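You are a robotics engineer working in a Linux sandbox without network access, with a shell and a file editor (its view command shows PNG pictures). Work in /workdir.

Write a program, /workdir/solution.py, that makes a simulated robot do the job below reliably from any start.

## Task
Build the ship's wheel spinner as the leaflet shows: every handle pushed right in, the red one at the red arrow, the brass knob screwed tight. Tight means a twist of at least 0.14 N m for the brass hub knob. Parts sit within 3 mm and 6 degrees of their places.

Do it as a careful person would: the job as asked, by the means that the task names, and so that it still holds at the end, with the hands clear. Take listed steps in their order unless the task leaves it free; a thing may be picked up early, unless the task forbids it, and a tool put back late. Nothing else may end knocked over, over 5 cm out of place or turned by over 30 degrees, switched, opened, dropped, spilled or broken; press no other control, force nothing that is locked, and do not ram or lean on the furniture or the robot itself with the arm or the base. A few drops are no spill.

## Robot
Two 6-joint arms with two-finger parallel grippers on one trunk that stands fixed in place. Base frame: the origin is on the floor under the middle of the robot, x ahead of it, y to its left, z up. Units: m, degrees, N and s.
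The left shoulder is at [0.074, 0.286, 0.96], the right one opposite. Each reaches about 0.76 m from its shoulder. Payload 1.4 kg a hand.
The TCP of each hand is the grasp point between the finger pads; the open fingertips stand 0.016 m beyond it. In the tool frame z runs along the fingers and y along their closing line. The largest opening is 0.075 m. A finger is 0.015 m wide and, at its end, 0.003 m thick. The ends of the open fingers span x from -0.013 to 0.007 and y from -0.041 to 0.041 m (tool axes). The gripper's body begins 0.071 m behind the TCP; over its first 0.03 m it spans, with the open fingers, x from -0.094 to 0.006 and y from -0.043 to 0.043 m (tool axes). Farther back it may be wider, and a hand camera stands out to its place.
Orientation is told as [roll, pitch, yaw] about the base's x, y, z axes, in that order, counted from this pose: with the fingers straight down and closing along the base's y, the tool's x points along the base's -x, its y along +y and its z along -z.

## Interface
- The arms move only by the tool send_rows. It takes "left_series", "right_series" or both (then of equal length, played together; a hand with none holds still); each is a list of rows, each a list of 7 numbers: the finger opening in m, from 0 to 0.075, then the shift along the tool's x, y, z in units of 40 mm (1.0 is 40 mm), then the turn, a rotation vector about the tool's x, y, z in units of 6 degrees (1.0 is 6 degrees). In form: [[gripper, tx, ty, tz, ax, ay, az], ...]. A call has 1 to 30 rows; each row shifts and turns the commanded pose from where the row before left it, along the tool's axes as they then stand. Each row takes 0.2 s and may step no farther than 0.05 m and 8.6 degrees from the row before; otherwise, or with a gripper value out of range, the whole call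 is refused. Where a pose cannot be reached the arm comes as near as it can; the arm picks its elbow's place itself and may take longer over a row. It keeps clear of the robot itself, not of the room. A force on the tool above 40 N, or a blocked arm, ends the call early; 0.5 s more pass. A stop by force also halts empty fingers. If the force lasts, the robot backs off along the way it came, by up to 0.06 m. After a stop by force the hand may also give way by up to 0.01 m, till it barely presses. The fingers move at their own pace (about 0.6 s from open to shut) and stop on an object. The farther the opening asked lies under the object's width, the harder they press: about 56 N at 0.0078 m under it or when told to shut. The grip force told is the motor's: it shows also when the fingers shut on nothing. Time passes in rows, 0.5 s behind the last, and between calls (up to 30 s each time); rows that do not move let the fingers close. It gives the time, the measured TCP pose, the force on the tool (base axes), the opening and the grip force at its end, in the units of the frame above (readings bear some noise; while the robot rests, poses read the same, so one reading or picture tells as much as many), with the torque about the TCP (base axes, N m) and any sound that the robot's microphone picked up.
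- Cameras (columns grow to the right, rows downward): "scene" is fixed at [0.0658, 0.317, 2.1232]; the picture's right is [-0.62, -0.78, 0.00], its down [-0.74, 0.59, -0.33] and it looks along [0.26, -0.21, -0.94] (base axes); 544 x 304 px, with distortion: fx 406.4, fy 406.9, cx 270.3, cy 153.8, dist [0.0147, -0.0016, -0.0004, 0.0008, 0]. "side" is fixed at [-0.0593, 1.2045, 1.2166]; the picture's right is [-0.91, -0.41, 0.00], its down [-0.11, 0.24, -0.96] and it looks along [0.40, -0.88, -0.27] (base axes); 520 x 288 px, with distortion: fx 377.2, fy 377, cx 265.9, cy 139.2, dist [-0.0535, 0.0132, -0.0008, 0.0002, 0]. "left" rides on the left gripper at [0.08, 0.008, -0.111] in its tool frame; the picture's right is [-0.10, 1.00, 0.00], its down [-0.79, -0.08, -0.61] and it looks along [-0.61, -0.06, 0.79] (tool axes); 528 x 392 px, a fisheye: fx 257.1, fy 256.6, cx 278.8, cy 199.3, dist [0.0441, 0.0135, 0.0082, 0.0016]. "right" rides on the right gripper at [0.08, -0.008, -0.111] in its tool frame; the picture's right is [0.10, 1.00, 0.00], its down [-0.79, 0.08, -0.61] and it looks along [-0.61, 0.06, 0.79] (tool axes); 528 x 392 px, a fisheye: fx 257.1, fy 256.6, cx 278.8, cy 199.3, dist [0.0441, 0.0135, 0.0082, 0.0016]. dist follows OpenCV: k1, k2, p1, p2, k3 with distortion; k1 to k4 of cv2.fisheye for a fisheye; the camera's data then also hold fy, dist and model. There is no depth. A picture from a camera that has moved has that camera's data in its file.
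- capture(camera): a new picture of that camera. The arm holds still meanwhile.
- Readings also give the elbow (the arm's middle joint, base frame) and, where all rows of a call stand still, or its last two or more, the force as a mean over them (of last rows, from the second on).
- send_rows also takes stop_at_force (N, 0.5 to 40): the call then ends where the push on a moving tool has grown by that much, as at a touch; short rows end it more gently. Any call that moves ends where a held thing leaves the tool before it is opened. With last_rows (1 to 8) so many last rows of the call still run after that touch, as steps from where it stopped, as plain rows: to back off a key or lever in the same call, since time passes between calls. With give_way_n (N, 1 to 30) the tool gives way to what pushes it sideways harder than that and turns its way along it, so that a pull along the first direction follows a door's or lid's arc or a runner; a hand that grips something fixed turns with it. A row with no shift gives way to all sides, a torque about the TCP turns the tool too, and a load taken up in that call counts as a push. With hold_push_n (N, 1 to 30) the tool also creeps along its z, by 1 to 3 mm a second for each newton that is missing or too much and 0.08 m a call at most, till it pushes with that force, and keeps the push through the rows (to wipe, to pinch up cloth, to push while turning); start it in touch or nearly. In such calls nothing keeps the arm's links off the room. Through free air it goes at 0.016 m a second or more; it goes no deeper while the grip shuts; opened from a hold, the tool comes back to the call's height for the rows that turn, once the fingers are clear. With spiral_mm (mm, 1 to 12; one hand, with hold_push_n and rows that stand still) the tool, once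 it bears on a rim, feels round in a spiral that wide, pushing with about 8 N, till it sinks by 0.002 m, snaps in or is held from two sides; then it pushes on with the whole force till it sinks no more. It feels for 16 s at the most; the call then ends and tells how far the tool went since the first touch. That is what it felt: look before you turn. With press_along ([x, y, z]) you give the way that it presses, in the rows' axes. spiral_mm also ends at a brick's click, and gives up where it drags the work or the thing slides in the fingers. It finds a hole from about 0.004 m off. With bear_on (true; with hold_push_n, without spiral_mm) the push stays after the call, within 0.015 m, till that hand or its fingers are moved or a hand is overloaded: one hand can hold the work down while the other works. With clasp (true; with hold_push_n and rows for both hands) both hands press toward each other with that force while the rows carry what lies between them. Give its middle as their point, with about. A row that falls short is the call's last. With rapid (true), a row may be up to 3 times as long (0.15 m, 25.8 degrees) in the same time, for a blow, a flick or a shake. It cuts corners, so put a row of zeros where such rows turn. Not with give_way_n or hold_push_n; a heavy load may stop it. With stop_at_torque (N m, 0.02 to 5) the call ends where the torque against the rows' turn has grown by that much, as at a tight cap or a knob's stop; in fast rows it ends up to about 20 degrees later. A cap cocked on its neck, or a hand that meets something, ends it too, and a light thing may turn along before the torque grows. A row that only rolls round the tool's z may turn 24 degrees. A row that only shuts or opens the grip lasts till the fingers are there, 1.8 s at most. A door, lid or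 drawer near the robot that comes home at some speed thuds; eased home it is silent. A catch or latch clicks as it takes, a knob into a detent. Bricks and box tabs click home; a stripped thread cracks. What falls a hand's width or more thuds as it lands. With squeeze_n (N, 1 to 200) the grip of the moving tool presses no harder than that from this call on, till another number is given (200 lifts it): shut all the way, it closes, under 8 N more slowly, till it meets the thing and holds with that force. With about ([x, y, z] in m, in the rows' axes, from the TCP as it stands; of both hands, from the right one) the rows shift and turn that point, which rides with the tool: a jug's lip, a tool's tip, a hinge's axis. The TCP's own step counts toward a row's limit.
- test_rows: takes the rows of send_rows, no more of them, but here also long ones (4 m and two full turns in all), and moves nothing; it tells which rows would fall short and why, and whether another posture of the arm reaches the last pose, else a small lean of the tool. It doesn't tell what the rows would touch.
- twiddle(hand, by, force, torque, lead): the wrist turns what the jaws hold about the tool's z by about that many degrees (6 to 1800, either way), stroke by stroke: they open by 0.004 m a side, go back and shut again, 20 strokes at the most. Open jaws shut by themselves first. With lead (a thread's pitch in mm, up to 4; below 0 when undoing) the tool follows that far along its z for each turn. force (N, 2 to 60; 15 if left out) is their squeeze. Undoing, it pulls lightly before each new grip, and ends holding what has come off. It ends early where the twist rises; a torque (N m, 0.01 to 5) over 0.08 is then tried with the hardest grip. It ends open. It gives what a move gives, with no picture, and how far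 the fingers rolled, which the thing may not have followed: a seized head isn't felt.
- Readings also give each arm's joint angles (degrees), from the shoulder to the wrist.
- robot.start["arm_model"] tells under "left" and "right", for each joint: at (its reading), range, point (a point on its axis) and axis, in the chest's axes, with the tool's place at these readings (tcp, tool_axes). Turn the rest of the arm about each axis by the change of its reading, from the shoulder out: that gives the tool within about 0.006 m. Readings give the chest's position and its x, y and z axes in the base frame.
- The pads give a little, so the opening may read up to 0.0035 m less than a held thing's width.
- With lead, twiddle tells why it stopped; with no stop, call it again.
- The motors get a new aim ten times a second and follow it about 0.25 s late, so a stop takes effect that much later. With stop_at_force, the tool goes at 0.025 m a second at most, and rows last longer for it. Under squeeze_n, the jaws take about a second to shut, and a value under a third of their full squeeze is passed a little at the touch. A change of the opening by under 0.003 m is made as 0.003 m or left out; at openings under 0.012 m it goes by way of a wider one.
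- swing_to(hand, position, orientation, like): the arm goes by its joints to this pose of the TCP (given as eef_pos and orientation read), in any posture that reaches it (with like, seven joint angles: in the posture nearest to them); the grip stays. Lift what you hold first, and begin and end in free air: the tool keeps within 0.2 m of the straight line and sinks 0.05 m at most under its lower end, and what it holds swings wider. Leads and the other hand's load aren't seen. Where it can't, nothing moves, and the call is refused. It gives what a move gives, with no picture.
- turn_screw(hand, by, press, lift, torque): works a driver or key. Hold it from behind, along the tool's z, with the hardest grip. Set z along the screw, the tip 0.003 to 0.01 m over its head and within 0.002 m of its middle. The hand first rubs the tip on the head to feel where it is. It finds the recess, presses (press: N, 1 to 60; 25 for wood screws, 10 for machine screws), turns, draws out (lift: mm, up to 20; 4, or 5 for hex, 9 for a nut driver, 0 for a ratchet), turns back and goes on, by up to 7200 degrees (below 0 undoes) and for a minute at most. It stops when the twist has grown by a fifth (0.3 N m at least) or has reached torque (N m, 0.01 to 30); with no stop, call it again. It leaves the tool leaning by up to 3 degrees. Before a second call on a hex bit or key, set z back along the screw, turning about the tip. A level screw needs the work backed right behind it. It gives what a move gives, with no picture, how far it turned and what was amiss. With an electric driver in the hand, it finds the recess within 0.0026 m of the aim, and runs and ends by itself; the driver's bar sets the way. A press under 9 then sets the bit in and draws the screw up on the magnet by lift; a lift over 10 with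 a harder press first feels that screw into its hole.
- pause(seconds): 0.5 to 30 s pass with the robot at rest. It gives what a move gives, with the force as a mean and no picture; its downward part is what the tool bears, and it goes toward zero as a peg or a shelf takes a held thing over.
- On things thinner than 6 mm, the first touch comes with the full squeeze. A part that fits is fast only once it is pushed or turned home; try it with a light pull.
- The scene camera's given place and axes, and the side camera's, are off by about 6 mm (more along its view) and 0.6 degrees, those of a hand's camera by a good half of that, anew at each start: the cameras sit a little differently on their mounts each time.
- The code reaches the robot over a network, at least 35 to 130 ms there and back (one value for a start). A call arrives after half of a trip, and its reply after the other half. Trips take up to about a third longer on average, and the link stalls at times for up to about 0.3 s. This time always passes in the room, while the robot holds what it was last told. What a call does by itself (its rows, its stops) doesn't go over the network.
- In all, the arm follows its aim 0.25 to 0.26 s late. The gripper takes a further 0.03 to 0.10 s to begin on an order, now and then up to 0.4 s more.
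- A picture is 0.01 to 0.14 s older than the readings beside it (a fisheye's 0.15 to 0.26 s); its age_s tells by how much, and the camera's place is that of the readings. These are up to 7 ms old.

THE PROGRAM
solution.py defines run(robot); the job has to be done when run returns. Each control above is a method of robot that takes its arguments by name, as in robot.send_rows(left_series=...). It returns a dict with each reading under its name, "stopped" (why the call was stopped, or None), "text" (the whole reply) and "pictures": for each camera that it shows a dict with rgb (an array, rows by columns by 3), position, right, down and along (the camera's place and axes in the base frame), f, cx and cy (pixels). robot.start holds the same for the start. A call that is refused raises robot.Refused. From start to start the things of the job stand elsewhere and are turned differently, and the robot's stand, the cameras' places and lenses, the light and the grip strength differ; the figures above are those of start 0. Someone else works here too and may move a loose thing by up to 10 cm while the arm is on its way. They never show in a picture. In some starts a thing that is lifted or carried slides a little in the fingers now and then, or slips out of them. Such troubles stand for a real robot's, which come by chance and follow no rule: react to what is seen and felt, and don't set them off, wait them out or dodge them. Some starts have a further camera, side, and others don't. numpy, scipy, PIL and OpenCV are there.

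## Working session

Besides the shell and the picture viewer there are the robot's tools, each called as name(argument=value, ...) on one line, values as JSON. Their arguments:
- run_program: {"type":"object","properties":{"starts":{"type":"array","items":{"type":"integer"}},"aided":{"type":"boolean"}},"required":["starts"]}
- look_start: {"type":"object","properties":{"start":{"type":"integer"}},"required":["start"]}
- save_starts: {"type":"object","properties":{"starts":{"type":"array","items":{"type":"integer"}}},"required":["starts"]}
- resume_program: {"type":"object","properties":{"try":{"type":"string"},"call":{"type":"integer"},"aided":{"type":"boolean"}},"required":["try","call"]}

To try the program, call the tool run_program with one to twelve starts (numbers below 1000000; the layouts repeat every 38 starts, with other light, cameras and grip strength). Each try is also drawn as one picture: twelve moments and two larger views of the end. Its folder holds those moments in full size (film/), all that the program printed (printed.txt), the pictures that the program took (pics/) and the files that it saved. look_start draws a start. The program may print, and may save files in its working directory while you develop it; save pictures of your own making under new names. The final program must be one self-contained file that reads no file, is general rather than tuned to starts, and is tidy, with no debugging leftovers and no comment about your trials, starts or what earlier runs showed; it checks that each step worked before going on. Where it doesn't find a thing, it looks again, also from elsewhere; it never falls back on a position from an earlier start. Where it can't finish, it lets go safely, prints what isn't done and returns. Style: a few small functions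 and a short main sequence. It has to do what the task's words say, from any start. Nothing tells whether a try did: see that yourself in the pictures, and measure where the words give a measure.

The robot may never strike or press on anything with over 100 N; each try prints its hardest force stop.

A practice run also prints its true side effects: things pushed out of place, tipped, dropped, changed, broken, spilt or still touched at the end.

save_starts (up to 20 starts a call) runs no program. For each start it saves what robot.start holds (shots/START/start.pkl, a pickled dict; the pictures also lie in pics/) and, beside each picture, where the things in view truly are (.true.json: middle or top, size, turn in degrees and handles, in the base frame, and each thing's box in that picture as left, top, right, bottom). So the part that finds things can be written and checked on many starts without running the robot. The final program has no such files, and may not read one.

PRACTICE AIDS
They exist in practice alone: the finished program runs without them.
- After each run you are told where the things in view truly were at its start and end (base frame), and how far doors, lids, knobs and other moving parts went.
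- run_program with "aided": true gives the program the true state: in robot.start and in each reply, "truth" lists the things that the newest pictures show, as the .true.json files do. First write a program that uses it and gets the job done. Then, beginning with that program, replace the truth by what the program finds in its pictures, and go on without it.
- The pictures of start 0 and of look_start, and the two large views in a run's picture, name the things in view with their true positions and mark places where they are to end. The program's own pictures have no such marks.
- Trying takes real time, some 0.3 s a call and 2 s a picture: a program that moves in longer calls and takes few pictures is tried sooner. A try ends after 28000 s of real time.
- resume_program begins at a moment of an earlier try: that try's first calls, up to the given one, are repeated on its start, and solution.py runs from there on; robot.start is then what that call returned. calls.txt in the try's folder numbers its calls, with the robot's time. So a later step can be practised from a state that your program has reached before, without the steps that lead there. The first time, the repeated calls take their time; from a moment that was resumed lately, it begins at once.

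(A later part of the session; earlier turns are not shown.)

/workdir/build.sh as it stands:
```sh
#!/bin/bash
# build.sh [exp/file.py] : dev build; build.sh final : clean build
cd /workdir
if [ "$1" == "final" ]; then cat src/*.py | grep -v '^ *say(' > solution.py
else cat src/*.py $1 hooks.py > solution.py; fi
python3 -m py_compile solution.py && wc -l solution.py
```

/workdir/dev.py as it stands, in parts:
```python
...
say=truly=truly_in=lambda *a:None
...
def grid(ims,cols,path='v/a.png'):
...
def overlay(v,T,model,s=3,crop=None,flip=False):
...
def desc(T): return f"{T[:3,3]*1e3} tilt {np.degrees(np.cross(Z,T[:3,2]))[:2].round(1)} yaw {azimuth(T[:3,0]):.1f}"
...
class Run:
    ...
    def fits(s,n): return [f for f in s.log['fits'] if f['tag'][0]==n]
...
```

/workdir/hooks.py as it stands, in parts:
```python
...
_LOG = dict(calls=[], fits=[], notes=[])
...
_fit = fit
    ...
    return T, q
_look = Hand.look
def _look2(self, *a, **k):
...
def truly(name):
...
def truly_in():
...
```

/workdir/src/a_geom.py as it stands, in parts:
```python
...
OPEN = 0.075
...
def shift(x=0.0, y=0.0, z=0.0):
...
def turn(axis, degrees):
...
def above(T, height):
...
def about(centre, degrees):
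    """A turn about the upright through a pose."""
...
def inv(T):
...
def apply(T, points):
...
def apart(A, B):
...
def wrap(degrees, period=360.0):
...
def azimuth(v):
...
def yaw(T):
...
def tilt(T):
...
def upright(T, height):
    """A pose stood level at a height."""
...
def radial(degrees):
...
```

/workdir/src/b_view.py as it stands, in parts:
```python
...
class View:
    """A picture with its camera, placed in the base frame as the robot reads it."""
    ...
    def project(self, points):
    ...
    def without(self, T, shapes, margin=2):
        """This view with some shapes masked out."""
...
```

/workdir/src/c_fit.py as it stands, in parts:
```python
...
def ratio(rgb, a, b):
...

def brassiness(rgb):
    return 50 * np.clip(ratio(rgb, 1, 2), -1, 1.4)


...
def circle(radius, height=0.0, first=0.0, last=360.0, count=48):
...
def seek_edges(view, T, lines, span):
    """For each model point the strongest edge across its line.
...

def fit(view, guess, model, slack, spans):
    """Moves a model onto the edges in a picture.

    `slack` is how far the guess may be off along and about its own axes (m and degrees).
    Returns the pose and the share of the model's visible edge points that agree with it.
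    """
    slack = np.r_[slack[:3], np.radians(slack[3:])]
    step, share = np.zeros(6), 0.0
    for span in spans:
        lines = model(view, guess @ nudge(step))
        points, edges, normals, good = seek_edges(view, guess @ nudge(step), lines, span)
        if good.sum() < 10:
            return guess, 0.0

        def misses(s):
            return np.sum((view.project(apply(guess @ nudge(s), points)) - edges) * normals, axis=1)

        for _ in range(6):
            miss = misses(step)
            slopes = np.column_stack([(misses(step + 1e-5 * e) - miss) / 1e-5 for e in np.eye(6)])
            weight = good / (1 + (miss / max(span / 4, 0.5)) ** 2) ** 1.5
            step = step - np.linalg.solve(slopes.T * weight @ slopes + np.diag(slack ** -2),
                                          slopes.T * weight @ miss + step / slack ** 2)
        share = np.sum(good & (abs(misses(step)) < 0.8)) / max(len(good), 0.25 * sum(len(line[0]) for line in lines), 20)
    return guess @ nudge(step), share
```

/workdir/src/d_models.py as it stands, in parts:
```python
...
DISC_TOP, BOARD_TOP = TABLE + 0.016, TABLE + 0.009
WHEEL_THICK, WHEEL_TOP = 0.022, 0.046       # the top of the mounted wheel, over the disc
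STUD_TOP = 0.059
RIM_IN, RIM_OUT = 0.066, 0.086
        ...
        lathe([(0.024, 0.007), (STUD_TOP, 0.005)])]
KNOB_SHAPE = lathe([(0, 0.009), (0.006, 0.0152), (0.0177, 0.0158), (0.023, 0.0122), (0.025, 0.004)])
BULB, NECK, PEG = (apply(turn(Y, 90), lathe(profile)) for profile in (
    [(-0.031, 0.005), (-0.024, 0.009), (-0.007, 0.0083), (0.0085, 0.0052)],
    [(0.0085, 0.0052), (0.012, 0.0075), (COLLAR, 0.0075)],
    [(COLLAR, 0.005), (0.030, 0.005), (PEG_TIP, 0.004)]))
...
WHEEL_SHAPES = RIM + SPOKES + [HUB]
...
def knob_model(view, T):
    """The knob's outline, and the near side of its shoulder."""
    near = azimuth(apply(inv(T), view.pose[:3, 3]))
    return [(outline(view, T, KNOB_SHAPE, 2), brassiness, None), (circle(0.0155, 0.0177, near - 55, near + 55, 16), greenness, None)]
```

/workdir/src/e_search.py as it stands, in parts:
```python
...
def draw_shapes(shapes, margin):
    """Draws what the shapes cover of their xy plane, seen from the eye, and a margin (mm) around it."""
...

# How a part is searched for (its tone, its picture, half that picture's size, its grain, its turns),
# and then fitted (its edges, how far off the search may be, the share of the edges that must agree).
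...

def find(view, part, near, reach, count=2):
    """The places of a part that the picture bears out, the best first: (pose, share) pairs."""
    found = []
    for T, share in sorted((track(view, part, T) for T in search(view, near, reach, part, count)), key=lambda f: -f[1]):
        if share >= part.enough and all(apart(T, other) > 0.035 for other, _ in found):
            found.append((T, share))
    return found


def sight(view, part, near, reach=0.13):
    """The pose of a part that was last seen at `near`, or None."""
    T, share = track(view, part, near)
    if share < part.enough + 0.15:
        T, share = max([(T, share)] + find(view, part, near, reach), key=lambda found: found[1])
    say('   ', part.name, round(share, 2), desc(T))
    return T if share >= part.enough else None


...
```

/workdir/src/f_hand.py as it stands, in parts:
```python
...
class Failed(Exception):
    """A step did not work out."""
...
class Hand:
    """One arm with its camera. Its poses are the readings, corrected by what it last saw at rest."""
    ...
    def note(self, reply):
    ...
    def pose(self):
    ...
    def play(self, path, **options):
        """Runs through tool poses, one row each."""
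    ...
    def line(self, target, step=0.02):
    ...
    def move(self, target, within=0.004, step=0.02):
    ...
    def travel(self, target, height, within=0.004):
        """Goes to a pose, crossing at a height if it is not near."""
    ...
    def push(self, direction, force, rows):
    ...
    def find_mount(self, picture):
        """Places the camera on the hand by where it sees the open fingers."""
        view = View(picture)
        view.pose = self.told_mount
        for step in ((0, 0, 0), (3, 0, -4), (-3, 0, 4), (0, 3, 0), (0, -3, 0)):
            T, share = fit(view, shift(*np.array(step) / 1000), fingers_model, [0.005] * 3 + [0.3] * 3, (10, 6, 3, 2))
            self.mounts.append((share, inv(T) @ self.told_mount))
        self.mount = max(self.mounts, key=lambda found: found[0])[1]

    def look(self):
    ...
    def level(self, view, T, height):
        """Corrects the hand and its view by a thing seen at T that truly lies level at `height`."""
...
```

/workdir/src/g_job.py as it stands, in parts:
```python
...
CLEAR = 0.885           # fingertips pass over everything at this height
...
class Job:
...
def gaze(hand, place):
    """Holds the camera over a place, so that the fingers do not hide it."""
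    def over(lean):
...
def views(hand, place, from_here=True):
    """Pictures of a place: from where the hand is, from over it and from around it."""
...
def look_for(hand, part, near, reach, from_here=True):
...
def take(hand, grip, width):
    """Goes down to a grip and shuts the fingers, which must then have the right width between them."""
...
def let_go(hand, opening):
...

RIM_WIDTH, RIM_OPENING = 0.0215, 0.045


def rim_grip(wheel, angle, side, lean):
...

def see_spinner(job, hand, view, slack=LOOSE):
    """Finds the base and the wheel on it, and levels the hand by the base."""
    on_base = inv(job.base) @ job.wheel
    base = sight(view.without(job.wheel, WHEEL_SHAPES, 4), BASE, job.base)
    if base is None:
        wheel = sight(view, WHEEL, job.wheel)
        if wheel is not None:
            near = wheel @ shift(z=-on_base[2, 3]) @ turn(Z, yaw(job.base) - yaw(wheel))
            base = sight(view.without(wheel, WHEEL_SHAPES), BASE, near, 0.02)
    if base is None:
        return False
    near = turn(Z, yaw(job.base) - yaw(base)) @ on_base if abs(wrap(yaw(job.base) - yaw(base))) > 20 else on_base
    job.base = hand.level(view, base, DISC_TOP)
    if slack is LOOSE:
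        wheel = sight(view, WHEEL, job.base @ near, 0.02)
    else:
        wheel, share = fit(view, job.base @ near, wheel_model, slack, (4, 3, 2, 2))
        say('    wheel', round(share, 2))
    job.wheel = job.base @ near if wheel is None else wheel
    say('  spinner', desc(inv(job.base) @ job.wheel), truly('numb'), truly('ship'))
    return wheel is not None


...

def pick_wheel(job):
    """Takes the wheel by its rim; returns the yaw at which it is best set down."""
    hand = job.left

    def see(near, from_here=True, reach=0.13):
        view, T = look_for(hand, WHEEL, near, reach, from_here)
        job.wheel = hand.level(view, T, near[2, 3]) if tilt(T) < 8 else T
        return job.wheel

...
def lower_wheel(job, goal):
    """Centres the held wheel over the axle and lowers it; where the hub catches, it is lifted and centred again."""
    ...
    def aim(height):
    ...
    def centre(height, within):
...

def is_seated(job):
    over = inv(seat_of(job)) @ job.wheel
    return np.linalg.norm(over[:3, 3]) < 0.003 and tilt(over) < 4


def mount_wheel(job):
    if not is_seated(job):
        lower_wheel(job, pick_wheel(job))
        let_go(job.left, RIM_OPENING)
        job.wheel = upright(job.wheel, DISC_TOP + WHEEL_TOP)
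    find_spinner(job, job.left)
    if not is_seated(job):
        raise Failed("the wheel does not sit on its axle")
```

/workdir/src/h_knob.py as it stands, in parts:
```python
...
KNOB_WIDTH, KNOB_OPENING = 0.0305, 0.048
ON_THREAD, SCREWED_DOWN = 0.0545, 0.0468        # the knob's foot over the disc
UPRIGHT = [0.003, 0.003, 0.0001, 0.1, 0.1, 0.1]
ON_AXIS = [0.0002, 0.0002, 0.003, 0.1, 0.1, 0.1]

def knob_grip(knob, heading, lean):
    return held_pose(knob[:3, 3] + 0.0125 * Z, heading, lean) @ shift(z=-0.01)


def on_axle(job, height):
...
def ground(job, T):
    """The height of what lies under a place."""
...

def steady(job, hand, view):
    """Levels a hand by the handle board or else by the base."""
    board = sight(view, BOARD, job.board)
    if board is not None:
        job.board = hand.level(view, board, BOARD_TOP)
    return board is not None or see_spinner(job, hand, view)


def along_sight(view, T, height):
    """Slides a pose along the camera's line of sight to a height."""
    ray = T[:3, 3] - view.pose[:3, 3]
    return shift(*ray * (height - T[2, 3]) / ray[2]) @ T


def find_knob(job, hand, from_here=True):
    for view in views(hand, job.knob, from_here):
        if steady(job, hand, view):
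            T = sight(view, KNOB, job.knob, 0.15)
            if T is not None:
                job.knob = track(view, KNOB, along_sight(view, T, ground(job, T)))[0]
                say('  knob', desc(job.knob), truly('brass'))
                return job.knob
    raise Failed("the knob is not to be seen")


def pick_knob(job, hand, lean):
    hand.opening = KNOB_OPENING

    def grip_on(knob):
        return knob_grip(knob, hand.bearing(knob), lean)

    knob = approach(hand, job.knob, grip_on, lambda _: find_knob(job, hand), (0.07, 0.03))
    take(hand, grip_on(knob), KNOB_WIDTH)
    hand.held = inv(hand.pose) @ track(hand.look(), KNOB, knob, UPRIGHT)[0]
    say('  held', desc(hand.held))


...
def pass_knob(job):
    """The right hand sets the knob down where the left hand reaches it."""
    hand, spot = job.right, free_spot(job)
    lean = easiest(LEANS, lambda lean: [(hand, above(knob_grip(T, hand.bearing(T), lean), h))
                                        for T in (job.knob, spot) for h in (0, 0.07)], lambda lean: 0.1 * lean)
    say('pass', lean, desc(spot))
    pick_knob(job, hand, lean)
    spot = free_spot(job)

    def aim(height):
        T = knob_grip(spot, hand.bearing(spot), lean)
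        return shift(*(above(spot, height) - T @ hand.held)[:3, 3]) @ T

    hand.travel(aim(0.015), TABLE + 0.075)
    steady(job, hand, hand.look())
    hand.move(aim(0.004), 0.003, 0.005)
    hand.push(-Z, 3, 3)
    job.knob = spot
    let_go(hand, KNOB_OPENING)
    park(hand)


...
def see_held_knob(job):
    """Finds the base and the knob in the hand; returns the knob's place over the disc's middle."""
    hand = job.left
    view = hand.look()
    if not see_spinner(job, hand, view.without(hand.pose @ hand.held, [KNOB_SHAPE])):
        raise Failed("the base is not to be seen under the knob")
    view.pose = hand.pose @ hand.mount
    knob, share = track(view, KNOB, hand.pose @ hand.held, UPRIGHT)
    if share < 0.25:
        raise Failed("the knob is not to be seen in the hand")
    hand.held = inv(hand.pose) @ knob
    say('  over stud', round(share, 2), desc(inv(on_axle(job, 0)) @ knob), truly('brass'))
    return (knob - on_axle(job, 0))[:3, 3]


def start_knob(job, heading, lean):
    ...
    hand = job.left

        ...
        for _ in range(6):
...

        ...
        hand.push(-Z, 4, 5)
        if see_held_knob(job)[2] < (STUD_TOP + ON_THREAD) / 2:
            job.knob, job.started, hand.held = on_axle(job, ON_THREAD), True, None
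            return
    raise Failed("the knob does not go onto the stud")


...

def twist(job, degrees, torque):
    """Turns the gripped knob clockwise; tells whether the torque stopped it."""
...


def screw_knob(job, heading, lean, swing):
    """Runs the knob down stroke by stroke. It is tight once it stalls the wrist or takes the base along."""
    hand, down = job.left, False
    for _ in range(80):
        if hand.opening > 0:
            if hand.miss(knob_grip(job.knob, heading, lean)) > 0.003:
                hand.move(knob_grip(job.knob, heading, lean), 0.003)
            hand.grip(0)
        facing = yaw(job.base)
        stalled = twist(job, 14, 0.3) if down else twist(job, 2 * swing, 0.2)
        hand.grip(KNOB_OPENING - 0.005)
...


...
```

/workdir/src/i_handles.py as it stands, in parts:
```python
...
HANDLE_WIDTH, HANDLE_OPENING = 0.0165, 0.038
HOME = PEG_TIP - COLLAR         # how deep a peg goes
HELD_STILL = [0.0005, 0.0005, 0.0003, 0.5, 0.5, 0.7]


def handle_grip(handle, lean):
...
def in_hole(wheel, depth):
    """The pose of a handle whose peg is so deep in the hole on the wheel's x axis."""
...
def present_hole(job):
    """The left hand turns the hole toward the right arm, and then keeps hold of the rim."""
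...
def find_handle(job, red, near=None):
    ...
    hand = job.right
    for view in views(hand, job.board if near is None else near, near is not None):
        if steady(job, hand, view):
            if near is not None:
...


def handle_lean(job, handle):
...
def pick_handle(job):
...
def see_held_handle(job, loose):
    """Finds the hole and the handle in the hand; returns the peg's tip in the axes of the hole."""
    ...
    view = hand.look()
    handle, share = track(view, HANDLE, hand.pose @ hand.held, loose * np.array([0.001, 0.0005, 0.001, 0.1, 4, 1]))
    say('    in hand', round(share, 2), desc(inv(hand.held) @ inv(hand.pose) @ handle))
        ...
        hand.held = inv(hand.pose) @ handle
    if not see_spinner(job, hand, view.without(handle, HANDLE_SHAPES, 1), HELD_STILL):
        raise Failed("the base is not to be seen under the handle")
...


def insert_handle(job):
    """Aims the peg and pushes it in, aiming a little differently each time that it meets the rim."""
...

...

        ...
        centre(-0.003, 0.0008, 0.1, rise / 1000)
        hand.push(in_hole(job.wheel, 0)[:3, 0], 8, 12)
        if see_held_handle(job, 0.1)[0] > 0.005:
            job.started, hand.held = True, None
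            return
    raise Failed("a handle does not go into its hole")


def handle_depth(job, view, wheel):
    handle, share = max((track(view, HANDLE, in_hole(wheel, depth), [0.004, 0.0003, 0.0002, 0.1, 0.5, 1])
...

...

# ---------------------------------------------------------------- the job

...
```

View /workdir/v/a.png

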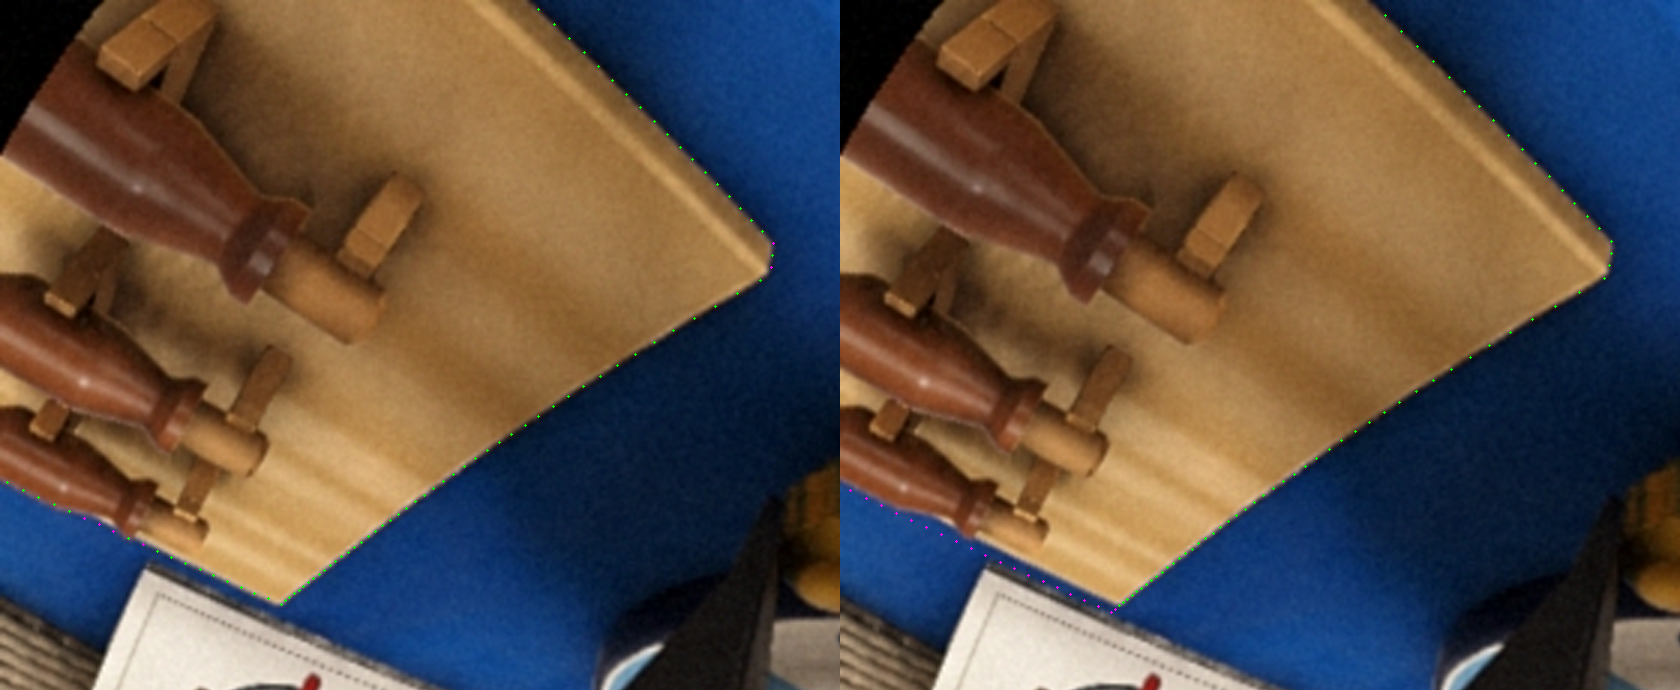

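```bash
cd /workdir; cp -r src src_v1; cat > ed.py <<'E'
def sub(f,a,b,c=1):
    s=open('src/'+f).read(); assert a in s,(f,a); open('src/'+f,'w').write(s.replace(a,b,c))
def cut(f,a,b,new):
    "replace from a up to (not including) b (None: the end)"
    s=open('src/'+f).read(); i=s.index(a); j=len(s) if b is None else s.index(b,i); open('src/'+f,'w').write(s[:i]+new+s[j:])
E
python3 - <<'E'
from ed import *
cut('c_fit.py','def fit(view',None,'''# A model in a view, with its slack: how far its pose may be off along and about its own axes (m and degrees).
Body = namedtuple("Body", "view pose model slack")
FIXED = [0, 0, 0, 0, 0, 0]
FLAT = [0.01, 0.01, 0, 0, 0, 8]
LOOSE = [0.015, 0.015, 0.015, 5, 5, 8]


def fit(bodies, spans, common=FIXED):
    """Moves models onto the edges in a picture: each by its own slack, and all together by a common one.

    Returns for each its pose and the share of its visible edge points that agree with it.
    """
    view, first = bodies[0].view, bodies[0].pose
    slack = np.ravel(np.array([common] + [body.slack for body in bodies]) * np.r_[1, 1, 1, np.radians([1, 1, 1])])
    basis = np.diag(slack)[slack > 0]

    def placed(amounts):
        group, *own = map(nudge, (amounts @ basis).reshape(-1, 6))
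        return [first @ group @ inv(first) @ body.pose @ step for body, step in zip(bodies, own)]

    def misses(amounts):
        pixels = view.project(np.vstack([apply(T, found[0]) for T, found in zip(placed(amounts), sought)]))
        return np.sum((pixels - edges) * normals, axis=1)

    amounts = np.zeros(len(basis))
    for span in spans:
        lines = [body.model(body.view, T) for body, T in zip(bodies, placed(amounts))]
        sought = [seek_edges(body.view, T, own, span) for body, T, own in zip(bodies, placed(amounts), lines)]
        _, edges, normals, good = (np.concatenate(part) for part in zip(*sought))
        if good.sum() < 10:
            return [(body.pose, 0.0) for body in bodies]
        miss = misses(amounts)
        slopes = np.column_stack([(misses(amounts + e / 1000) - miss) * 1000 for e in np.eye(len(basis))])
        for _ in range(8):
            weighted = slopes.T * good / (1 + (miss / max(span / 4, 0.5)) ** 2) ** 1.5
            change = -np.linalg.solve(weighted @ slopes + np.eye(len(basis)), weighted @ miss + amounts)
            amounts, miss = amounts + change, miss + slopes @ change
    agreeing = np.split(good & (abs(miss) < 0.8), np.cumsum([len(found[0]) for found in sought])[:-1])
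    return [(T, agree.sum() / max(len(agree), 0.25 * sum(len(line[0]) for line in own), 20))
            for T, agree, own in zip(placed(amounts), agreeing, lines)]
''')
for f in ('b_view.py','c_fit.py'):
    if 'def brassiness' in open('src/'+f).read():
        sub(f,'''    return 50 * np.clip(ratio(rgb, 1, 2), -1, 1.4)''','''    return rgb[..., 1] - 1.7 * rgb[..., 2]''')
sub('d_models.py','[(0, 0.009), (0.006, 0.0152), (0.0177, 0.0158), (0.023, 0.0122), (0.025, 0.004)]','[(0, 0.009), (0.0045, 0.0155), (0.0163, 0.0158), (0.0217, 0.0122), (0.0238, 0.004)]')
sub('d_models.py','circle(0.0155, 0.0177, near','circle(0.0155, 0.0163, near')
sub('d_models.py','STUD_TOP = 0.059','STUD_TOP = 0.0595')
cut('e_search.py','# How a part is searched','def find(','''# How a part is searched for (its tone, its picture, half that picture's size, its grain, its turns) and then
# fitted (its edges, the turn at which they repeat, its slack, the share of the edges that must agree).
Part = namedtuple("Part", "name tone draw size step yaws model period slack enough")
BASE = Part("base", dial_tone, draw_base, 0.13, 0.004, range(0, 180, 10), base_model, 90, LOOSE, 0.7)
BOARD = Part("handle board", pine_tone, draw_board, 0.2, 0.006, range(-30, 31, 6), board_model, 180, LOOSE, 0.6)
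WHEEL = Part("wheel", brown_tone, draw_shapes(WHEEL_SHAPES, 20), 0.14, 0.003, range(-30, 30, 6), wheel_model, 60, LOOSE, 0.5)
KNOB = Part("knob", brass_tone, draw_shapes([KNOB_SHAPE], 14), 0.07, 0.002, [0], knob_model, 360, FLAT, 0.4)
HANDLE = Part("handle", brown_tone, draw_shapes([BULB, NECK], 8), 0.05, 0.002, range(0, 360, 15), handle_model, 360, FLAT, 0.45)


def track(view, part, guess, slack=None):
    """Fits a part near a guess, searching first narrowly and then more widely for its edges."""
    body = Body(view, guess, part.model, part.slack if slack is None else slack)
    return max((fit([body], spans)[0] for spans in ((5, 3, 2, 2), (16, 12, 8, 5, 3, 2, 2))), key=lambda found: found[1])


''')
sub('e_search.py','''    return T if share >= part.enough else None''','''    if share >= part.enough:
        return T @ turn(Z, part.period * round(wrap(yaw(near) - yaw(T)) / part.period))''')
sub('f_hand.py','''            T, share = fit(view, shift(*np.array(step) / 1000), fingers_model, [0.005] * 3 + [0.3] * 3, (10, 6, 3, 2))
''','''            fingers = Body(view, shift(*np.array(step) / 1000), fingers_model, [0.005] * 3 + [0.3] * 3)
            T, share = fit([fingers], (10, 6, 3, 2))[0]
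''')
cut('g_job.py','def see_spinner','def pick_wheel','''def see_spinner(job, hand, view, turning=True):
    """Finds the base with the wheel on it, and levels the hand by both. A wheel not turning keeps its place on the base."""
    on_base, base = inv(job.base) @ job.wheel, None
    wheel = sight(view, WHEEL, job.wheel) if turning else None
    if wheel is not None:
        under = wheel @ shift(z=-WHEEL_TOP) @ turn(Z, yaw(job.base) - yaw(wheel))
        base = sight(view.without(wheel, WHEEL_SHAPES), BASE, under, 0.01)
        base = under if base is None else base
        on_base = shift(z=WHEEL_TOP) @ turn(Z, yaw(inv(base) @ wheel))
    else:
        base = sight(view.without(job.wheel, WHEEL_SHAPES, 4), BASE, job.base)
        if base is None:
            return False
    bodies = [Body(view.without(base @ on_base, WHEEL_SHAPES), base, base_model, FIXED),
              Body(view, base @ on_base, wheel_model, PLAY if turning else FIXED)]
    (base, _), (wheel, _) = found = fit(bodies, (4, 3, 2, 2), LOOSE)
    job.base = hand.level(view, base, DISC_TOP)
    job.wheel = job.base @ inv(base) @ wheel
    say('  spinner', [round(q, 2) for _, q in found], desc(inv(job.base) @ job.wheel), truly('numb'), truly('ship'))
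    return True


def find_spinner(job, hand, from_here=True):
    for view in views(hand, job.wheel, from_here):
        if see_spinner(job, hand, view):
            return view
    raise Failed("the wheel is not to be seen on its base")


''')
sub('g_job.py','''RIM_WIDTH, RIM_OPENING = 0.0215, 0.045
''','''RIM_WIDTH, RIM_OPENING = 0.0215, 0.045
PLAY = [0.0002, 0.0002, 0.0002, 0.3, 0.3, 8]        # of the wheel on its axle
''')
cut('g_job.py','def is_seated',None,'''def is_seated(job):
    view, wheel = look_for(job.left, WHEEL, job.wheel, 0.13)
    base = sight(view.without(wheel, WHEEL_SHAPES), BASE, job.base)
    job.wheel, over = wheel, inv(job.base if base is None else base) @ wheel
    say('  seated', desc(over))
    return np.linalg.norm(over[:3, 3] - WHEEL_TOP * Z) < 0.003 and tilt(over) < 4


def mount_wheel(job):
    lower_wheel(job, pick_wheel(job))
    let_go(job.left, RIM_OPENING)
    job.wheel = upright(job.wheel, DISC_TOP + WHEEL_TOP)
    if not is_seated(job):
        raise Failed("the wheel does not sit on its axle")
''')
sub('h_knob.py','''ON_THREAD, SCREWED_DOWN = 0.0545, 0.0468 ''','''ON_THREAD, SCREWED_DOWN = 0.0555, 0.048 ''')
sub('h_knob.py','''UPRIGHT = [0.003, 0.003, 0.0001, 0.1, 0.1, 0.1]
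ON_AXIS = [0.0002, 0.0002, 0.003, 0.1, 0.1, 0.1]''','''ON_AXIS = [0.0001, 0.0001, 0.003, 0, 0, 0]''')
sub('h_knob.py','knob, UPRIGHT)[0]','knob)[0]')
sub('h_knob.py','hand.pose @ hand.held, UPRIGHT)','hand.pose @ hand.held)')
sub('h_knob.py','knob[:3, 3] + 0.0125 * Z','knob[:3, 3] + 0.012 * Z')
cut('h_knob.py','def steady','def along_sight','''def steady(job, hand, view, place):
    """Levels a hand by the handle board or by the spinner, whichever is nearer to a place, or else by the other."""
    def by_board():
        board = sight(view, BOARD, job.board)
        if board is not None:
            job.board = hand.level(view, board, BOARD_TOP)
        return board is not None

    if ground(job, place) == BOARD_TOP or apart(place, job.base) > 0.25:
        return by_board() or see_spinner(job, hand, view)
    return see_spinner(job, hand, view) or by_board()


''')
sub('h_knob.py','''        if steady(job, hand, view):''','''        if steady(job, hand, view, job.knob):''')
sub('h_knob.py','''    steady(job, hand, hand.look())
    hand.move(aim(0.004), 0.003, 0.005)
    hand.push(-Z, 3, 3)
''','''    hand.push(-Z, 3, 10)
''')
sub('h_knob.py','''        if see_held_knob(job)[2] < (STUD_TOP + ON_THREAD) / 2:
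            job.knob, job.started, hand.held = on_axle(job, ON_THREAD), True, None
            return
''','''        if see_held_knob(job)[2] < (STUD_TOP + ON_THREAD) / 2:
            job.knob, job.started, hand.held = on_axle(job, ON_THREAD), True, None
            return
''')
cut('h_knob.py','def twist','def screw_knob','''def twist(job, degrees, torque, home):
    """Turns the gripped knob clockwise, drawing the base back to its home; tells whether the torque stopped it."""
    hand = job.left
    back = np.clip((home - job.base)[:2, 3], -0.005, 0.005) * degrees / 100
    hand.play([shift(*back * f) @ about(job.base, -degrees * f) @ hand.pose for f in np.linspace(0, 1, 21)[1:]],
              stop_at_torque=torque)
    say('twist', degrees, hand.stopped and hand.stopped[:50], hand.torque)
    return bool(hand.stopped) and "torque" in hand.stopped


''')
sub('h_knob.py','hand, down = job.left, False','hand, home, down = job.left, job.base, False')
sub('h_knob.py','twist(job, 14, 0.3) if down else twist(job, 2 * swing, 0.2)','twist(job, 14, 0.3, home) if down else twist(job, 2 * swing, 0.2, home)')
sub('h_knob.py','''> 0.003:
                hand.move(knob_grip(job.knob, heading, lean), 0.003)''','''> 0.002:
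                hand.move(knob_grip(job.knob, heading, lean), 0.002)''')
sub('i_handles.py','''HELD_STILL = [0.0005, 0.0005, 0.0003, 0.5, 0.5, 0.7]
''','''IN_FINGERS = np.array([0.001, 0.0005, 0.001, 0, 4, 1])
IN_HOLE = [0.004, 0.0005, 0.0002, 0, 1, 3]
''')
sub('i_handles.py','loose * np.array([0.001, 0.0005, 0.001, 0.1, 4, 1])','loose * IN_FINGERS')
sub('i_handles.py','HANDLE_SHAPES, 1), HELD_STILL)','HANDLE_SHAPES, 1), False)')
sub('i_handles.py','''    for view in views(hand, job.board if near is None else near, near is not None):
        if steady(job, hand, view):''','''    place = job.board if near is None else near
    for view in views(hand, place, near is not None):
        if steady(job, hand, view, place):''')
sub('i_handles.py','''            job.started, hand.held = True, None
            return
''','''            job.started, hand.held = 1, None
            return
        centre(-0.015, 0.004, 1)
        see_spinner(job, job.left, job.left.look())
        see_held_handle(job, 1)
''')
cut('i_handles.py','def handle_depth','# ---------------------------------------------------------------- the job','''def handle_depth(job, view):
    """How deep a handle is seen in the hole, or None."""
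    handle, share = max((track(view, HANDLE, in_hole(job.wheel, depth), IN_HOLE) for depth in (HOME, HOME / 2)),
                        key=lambda found: found[1])
    depth = (inv(in_hole(job.wheel, 0)) @ handle)[0, 3]
    say('  depth', round(share, 2), round(depth * 1e3, 1), truly_in())
    return depth if share > 0.35 else None


def push_again(job):
    """Takes hold of a handle that stands proud, and pushes harder than before."""
    hand, lean = job.right, handle_lean(job, in_hole(job.wheel, HOME))
    hand.opening = HANDLE_OPENING
    hand.travel(above(handle_grip(in_hole(job.wheel, HOME), lean), 0.045), CLEAR, 0.006)
    view = hand.look()
    depth = handle_depth(job, view) if see_spinner(job, hand, view, False) else None
    if depth is not None:
        take(hand, handle_grip(in_hole(job.wheel, depth), lean), HANDLE_WIDTH)
        hand.push(in_hole(job.wheel, 0)[:3, 0], PUSH + 4 * job.started, 10)
        job.started += 1


def check_handle(job):
    """Looks from above whether the handle is right in."""
    job.left.opening = OPEN
    for view in views(job.left, job.wheel, False):
        depth = handle_depth(job, view) if see_spinner(job, job.left, view) else None
        if depth is not None and depth < HOME - 0.0015:
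            raise Failed("a handle is not right in")
        if depth is not None:
            return
    job.started, job.fallen = 0, in_hole(job.wheel, 0)
    raise Failed("a handle is not in its hole")


def fit_handle(job):
    present_hole(job)
    if job.started:
        push_again(job)
    else:
        pick_handle(job)
        insert_handle(job)
    let_go(job.right, HANDLE_OPENING)
    gaze(job.right, job.board)
    let_go(job.left, RIM_OPENING)
    check_handle(job)
    job.wheel, job.handles = job.wheel @ turn(Z, 60), job.handles + 1


''')
sub('i_handles.py','[:3, 0], 8, 12)','[:3, 0], PUSH, 12)')
sub('i_handles.py','''IN_FINGERS =''','''PUSH = 8                        # N
IN_FINGERS =''')
s=open('hooks.py').read()
i=s.index('def fit(view'); j=s.index('_look = Hand.look')
s=s[:i]+'''def fit(bodies, spans, common=FIXED):
    res = _fit(bodies, spans, common)
    for (view, guess, model, slack), (T, q) in zip(bodies, res):
        if hasattr(view, 'tag') and getattr(model, '__name__', '') != 'fingers_model':
            _LOG['fits'].append(dict(tag=view.tag, pose=view.pose.copy(), clear=cv2.imencode('.png', np.uint8(view.clear * 255))[1], guess=guess, T=T, q=q, model=getattr(model, '__name__', '?'), joint=len(bodies) > 1))
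    return res
'''+s[j:]
open('hooks.py','w').write(s)
E
./build.sh
cat >> dev.py <<'E'
def fit1(v,T,model,slack,spans): return fit([Body(v,T,model,slack)],spans)[0]
class FakeHand(Hand):
    def __init__(s,v): s.tilt,s.offset,s.read=np.eye(3),np.zeros(3),v.tool.copy()
class FakeJob: pass
E
cat > k4.py <<'E'
exec(open('dev.py').read())
import re
def tr(note,name): return np.array(next(t['centre'] for t in note['truth'] if t['name'].startswith(name)))
for d in ('runs/023_start0','runs/023_start1','runs/023_start4'):
    r=Run(d); txt=open(d+'/log.txt').read()
    for kind in ('knob height','over stud'):
        L=[int(m) for m in re.findall(r'#(\d+) +'+kind,txt)]; E=[]
        for n in L[::max(1,len(L)//8)]:
            v=r.view(n); F=r.fits(n); note=r.notes[n]
            fb=max([f for f in F if f['model']=='base_model'],key=lambda f:f['q']); fw=[f for f in F if f['model']=='wheel_model'][0]; v.pose=fb['pose'].copy(); v.tool=v.pose@inv(note['mount'])
            job=FakeJob(); job.base=upright(fb['T'],DISC_TOP); job.wheel=upright(max([f for f in F if f['model']=='wheel_model'],key=lambda f:f['q'])['T'],DISC_TOP+.046)
            t0=time.time(); ok=see_spinner(job,FakeHand(v),v); dt=time.time()-t0
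            rel=tr(note,'brass')-tr(note,'numb')*[1,1,0]-[0,0,DISC_TOP+.012]
            K=shift(*rel)@on_axle(job,0)
            if kind=='knob height': T,q=track(v,KNOB,on_axle(job,rel[2]+.001),ON_AXIS)
            else: T,q=track(v,KNOB,K)
            E.append([*(T-K)[:3,3]*1e3,q,*(inv(job.base)@job.wheel)[:3,3]*1e3,dt])
        if E: E=np.array(E); print(d,kind,len(E),'mean',E.mean(0).round(2),'sd',E.std(0).round(2),'minq',E[:,3].min().round(2))
E
python3 k4.py
```

```text
1406 solution.py
runs/023_start0 knob height 12 mean [-0.    0.01 -0.66  0.42 -0.05 -0.06 46.14  1.01] sd [0.   0.01 0.59 0.06 0.03 0.05 0.03 0.34] minq 0.29
runs/023_start0 over stud 9 mean [ 0.29 -0.47  0.    0.44  0.   -0.11 46.07  0.49] sd [0.39 0.52 0.   0.09 0.01 0.01 0.02 0.01] minq 0.35
runs/023_start1 over stud 9 mean [-0.43  0.16  0.    0.48  0.04 -0.01 46.02  1.14] sd [0.64 0.52 0.   0.07 0.01 0.01 0.02 0.23] minq 0.38
runs/023_start4 knob height 8 mean [ 0.    0.   -0.95  0.48  0.03 -0.11 46.1   0.5 ] sd [0.   0.01 0.38 0.06 0.04 0.03 0.03 0.01] minq 0.36
runs/023_start4 over stud 8 mean [-0.24  1.03  0.    0.42 -0.02 -0.08 46.05  0.49] sd [0.37 0.77 0.   0.09 0.01 0.01 0.01 0.02] minq 0.32
```

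```bash
cd /workdir; cat > k5.py <<'E'
exec(open('dev.py').read())
ims=[]
for d,ns in (('runs/023_start0',[53,61,86,120,167,214,318]),('runs/023_start4',[46,54,257,351]),('runs/023_start1',[122]),('runs/023_start2',[59,68,89])):
    r=Run(d)
    for n in ns:
        v=r.view(n); f=max([f for f in r.fits(n) if f['model']=='knob_model'],key=lambda f:f['q']); v.pose=f['pose']
        T,q=track(v,KNOB,f['T']); c=v.project(apply(T,[0,0,.012]))
        im=np.ascontiguousarray(overlay(v,T,knob_model,4,(c[0]-45,c[1]-45,c[0]+45,c[1]+45))); cv2.putText(im,f'{n} {q:.2f}',(3,14),0,.5,(0,255,255),1); ims.append(im)
grid(ims,5)
E
python3 k5.py
```

```text
(no output)
```

View /workdir/v/a.png

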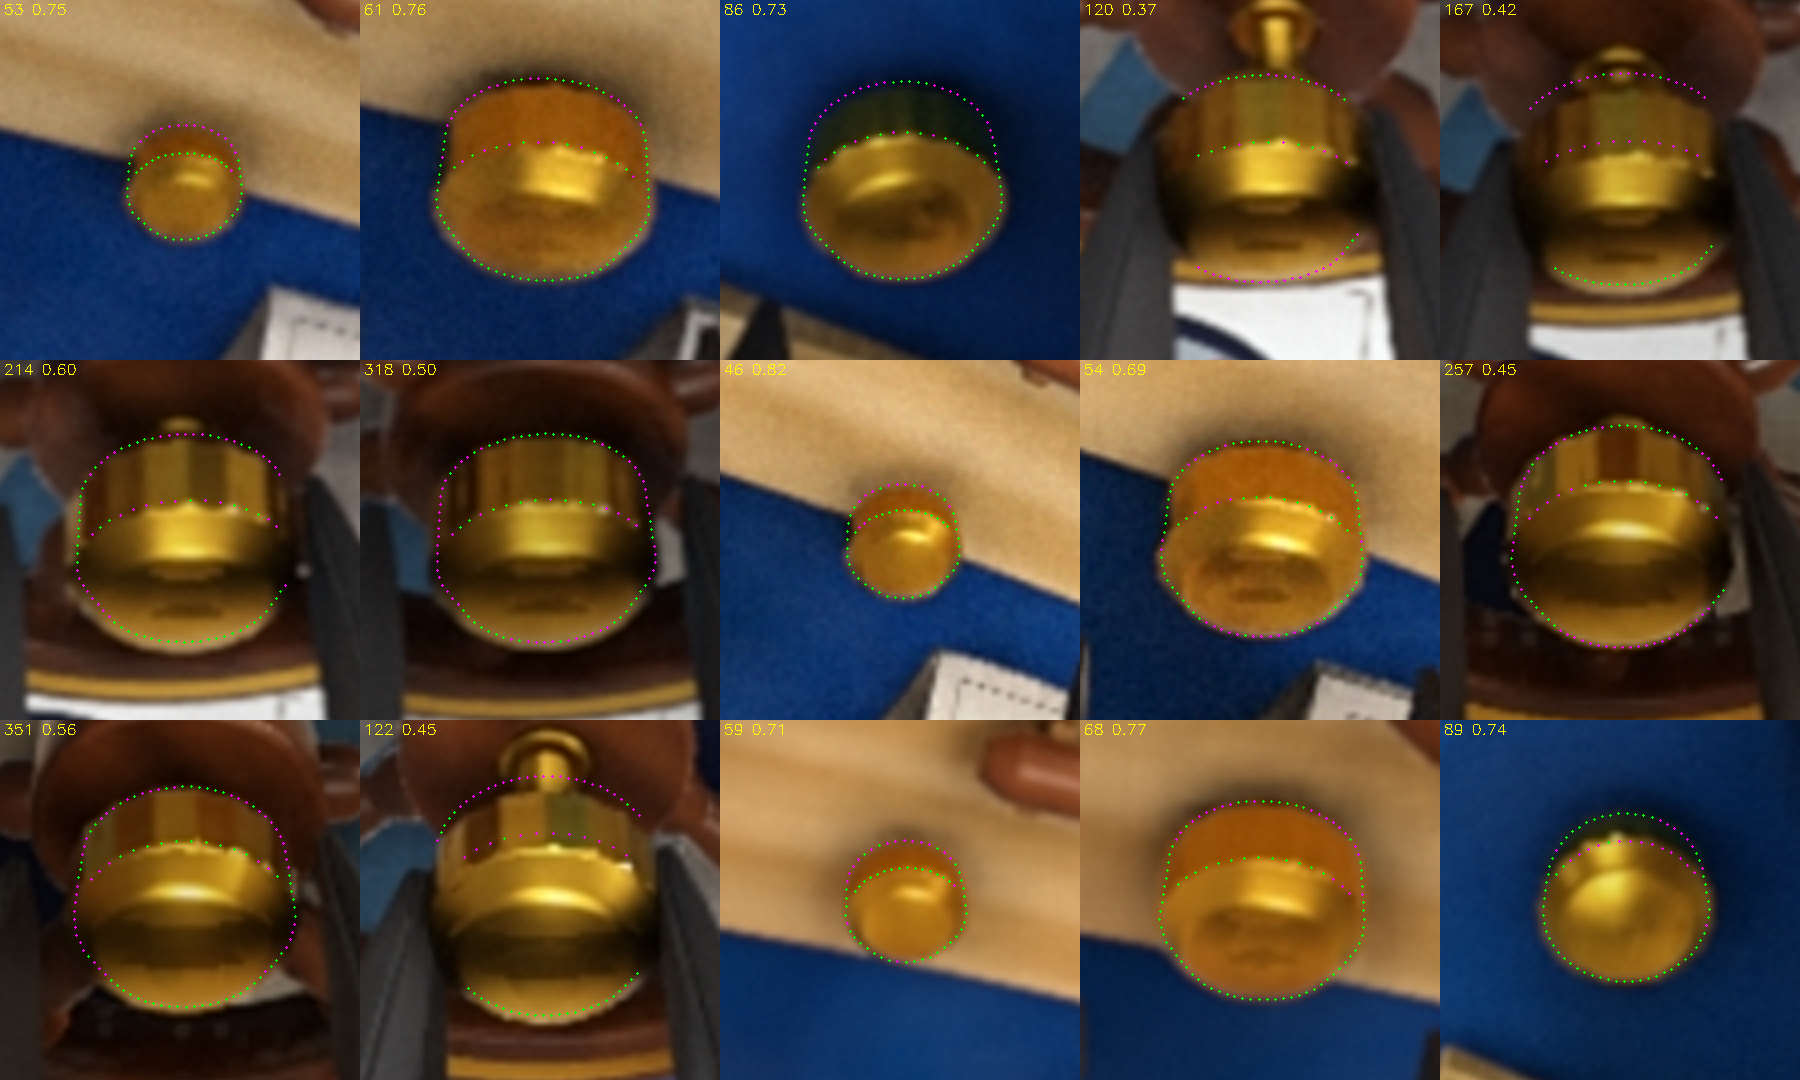

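```bash
cd /workdir; cat > k6.py <<'E'
exec(open('dev.py').read())
import re
def tr(note,name): return np.array(next(t['centre'] for t in note['truth'] if t['name'].startswith(name)))
try: D=pickle.load(open('/tmp/kd.pkl','rb'))
except Exception:
  D=[]
  for d in ('runs/023_start0','runs/023_start1','runs/023_start4'):
    r=Run(d); txt=open(d+'/log.txt').read()
    for kind in ('knob height','over stud'):
        L=[int(m) for m in re.findall(r'#(\d+) +'+kind,txt)]
        for n in L[::max(1,len(L)//10)]:
            v=r.view(n); F=r.fits(n); note=r.notes[n]
            fb=max([f for f in F if f['model']=='base_model'],key=lambda f:f['q']); v.pose=fb['pose'].copy(); v.tool=v.pose@inv(note['mount'])
            job=FakeJob(); job.base=upright(fb['T'],DISC_TOP); job.wheel=upright(max([f for f in F if f['model']=='wheel_model'],key=lambda f:f['q'])['T'],DISC_TOP+.046)
            see_spinner(job,FakeHand(v),v)
            rel=tr(note,'brass')-tr(note,'numb')*[1,1,0]-[0,0,DISC_TOP+.012]
            if kind=='knob height': rel[:2]=0
            D.append((d[-6:]+kind,v.__dict__,shift(*rel)@on_axle(job,0)))
  pickle.dump(D,open('/tmp/kd.pkl','wb'))
from collections import defaultdict
R=defaultdict(list)
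for key,vd,K in D:
    v=View.__new__(View); v.__dict__=vd
    near=azimuth(apply(inv(K),v.pose[:3,3])); L=knob_model(v,K); row=[]
    p,e,n,g=seek_edges(v,K,L[:1],4); m=np.sum((v.project(apply(K,p))-e)*n,1); a=abs(wrap(azimuth(p.T)-near))
    for z in (a<50,(a>65)&(a<105),a>125): row+=[np.median(m[z&g]) if (z&g).sum()>2 else np.nan]
    p,e,n,g=seek_edges(v,K,L[1:2],4); m=np.sum((v.project(apply(K,p))-e)*n,1); row+=[np.median(m[g])]
    T,q=track(v,KNOB,shift(.001,0,0)@K) if 'stud' in key else track(v,KNOB,above(K,.001),ON_AXIS)
    R[key].append(row+[q,(T-K)[:3,3]@radial(near+yaw(K))*1e3,(T-K)[2,3]*1e3])
print('near side far shoulder share dx dz')
for k,x in R.items(): x=np.array(x); print(k,len(x),np.nanmean(x,0).round(2),np.nanstd(x,0).round(2),x[:,4].min().round(2))
E
python3 k6.py 2>&1 | grep -v -i warn
```

```text
  for k,x in R.items(): x=np.array(x); print(k,len(x),np.nanmean(x,0).round(2),np.nanstd(x,0).round(2),x[:,4].min().round(2))
  var = nanvar(a, axis=axis, dtype=dtype, out=out, ddof=ddof,
near side far shoulder share dx dz
start0knob height 12 [-0.33 -0.37 -2.71  0.33  0.42 -0.   -0.66] [0.46 0.42 0.42 0.43 0.06 0.   0.59] 0.29
start0over stud 17 [-0.5    nan  1.32 -0.32  0.44 -0.06  0.  ] [0.5   nan 2.09 0.69 0.1  0.33 0.  ] 0.35
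start1over stud 12 [-2.01   nan -0.44 -1.58  0.43 -0.91  0.  ] [0.56  nan 1.14 0.77 0.1  0.73 0.  ] 0.3
start4knob height 12 [-1.4  -0.44 -1.54  0.2   0.51 -0.   -0.71] [0.54 0.37 0.32 0.34 0.05 0.   0.55] 0.43
start4over stud 16 [-1.74   nan -1.08 -0.81  0.4  -0.34  0.  ] [0.61  nan 0.52 0.62 0.09 0.55 0.  ] 0.31
```

```bash
cd /workdir; python3 - <<'E'
from ed import *
sub('d_models.py','[(0, 0.009), (0.0045, 0.0155), (0.0163, 0.0158), (0.0217, 0.0122), (0.0238, 0.004)]','[(0, 0.008), (0.005, 0.0151), (0.0163, 0.0156), (0.0211, 0.0115), (0.023, 0.004)]')
E
python3 k6.py 2>&1 | grep -v -i -e warn -e '^ '; ./build.sh
```

```text
near side far shoulder share dx dz
start0knob height 12 [ 0.18  0.07 -1.24  0.33  0.59  0.   -0.63] [0.44 0.45 0.41 0.43 0.05 0.   0.24] 0.49
start0over stud 17 [ 0.45   nan  0.6  -0.32  0.58  0.52  0.  ] [0.56  nan 2.11 0.69 0.07 0.91 0.  ] 0.47
start1over stud 12 [-1.5    nan  0.85 -1.58  0.72 -0.99  0.  ] [0.56  nan 0.57 0.77 0.05 0.47 0.  ] 0.62
start4knob height 12 [-0.56 -0.02  0.07  0.2   0.66 -0.01  0.11] [0.35 0.3  0.35 0.34 0.06 0.   0.3 ] 0.57
start4over stud 16 [-1.31   nan  0.49 -0.81  0.7  -0.64  0.  ] [0.46  nan 0.52 0.62 0.03 0.43 0.  ] 0.65
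1406 solution.py
```

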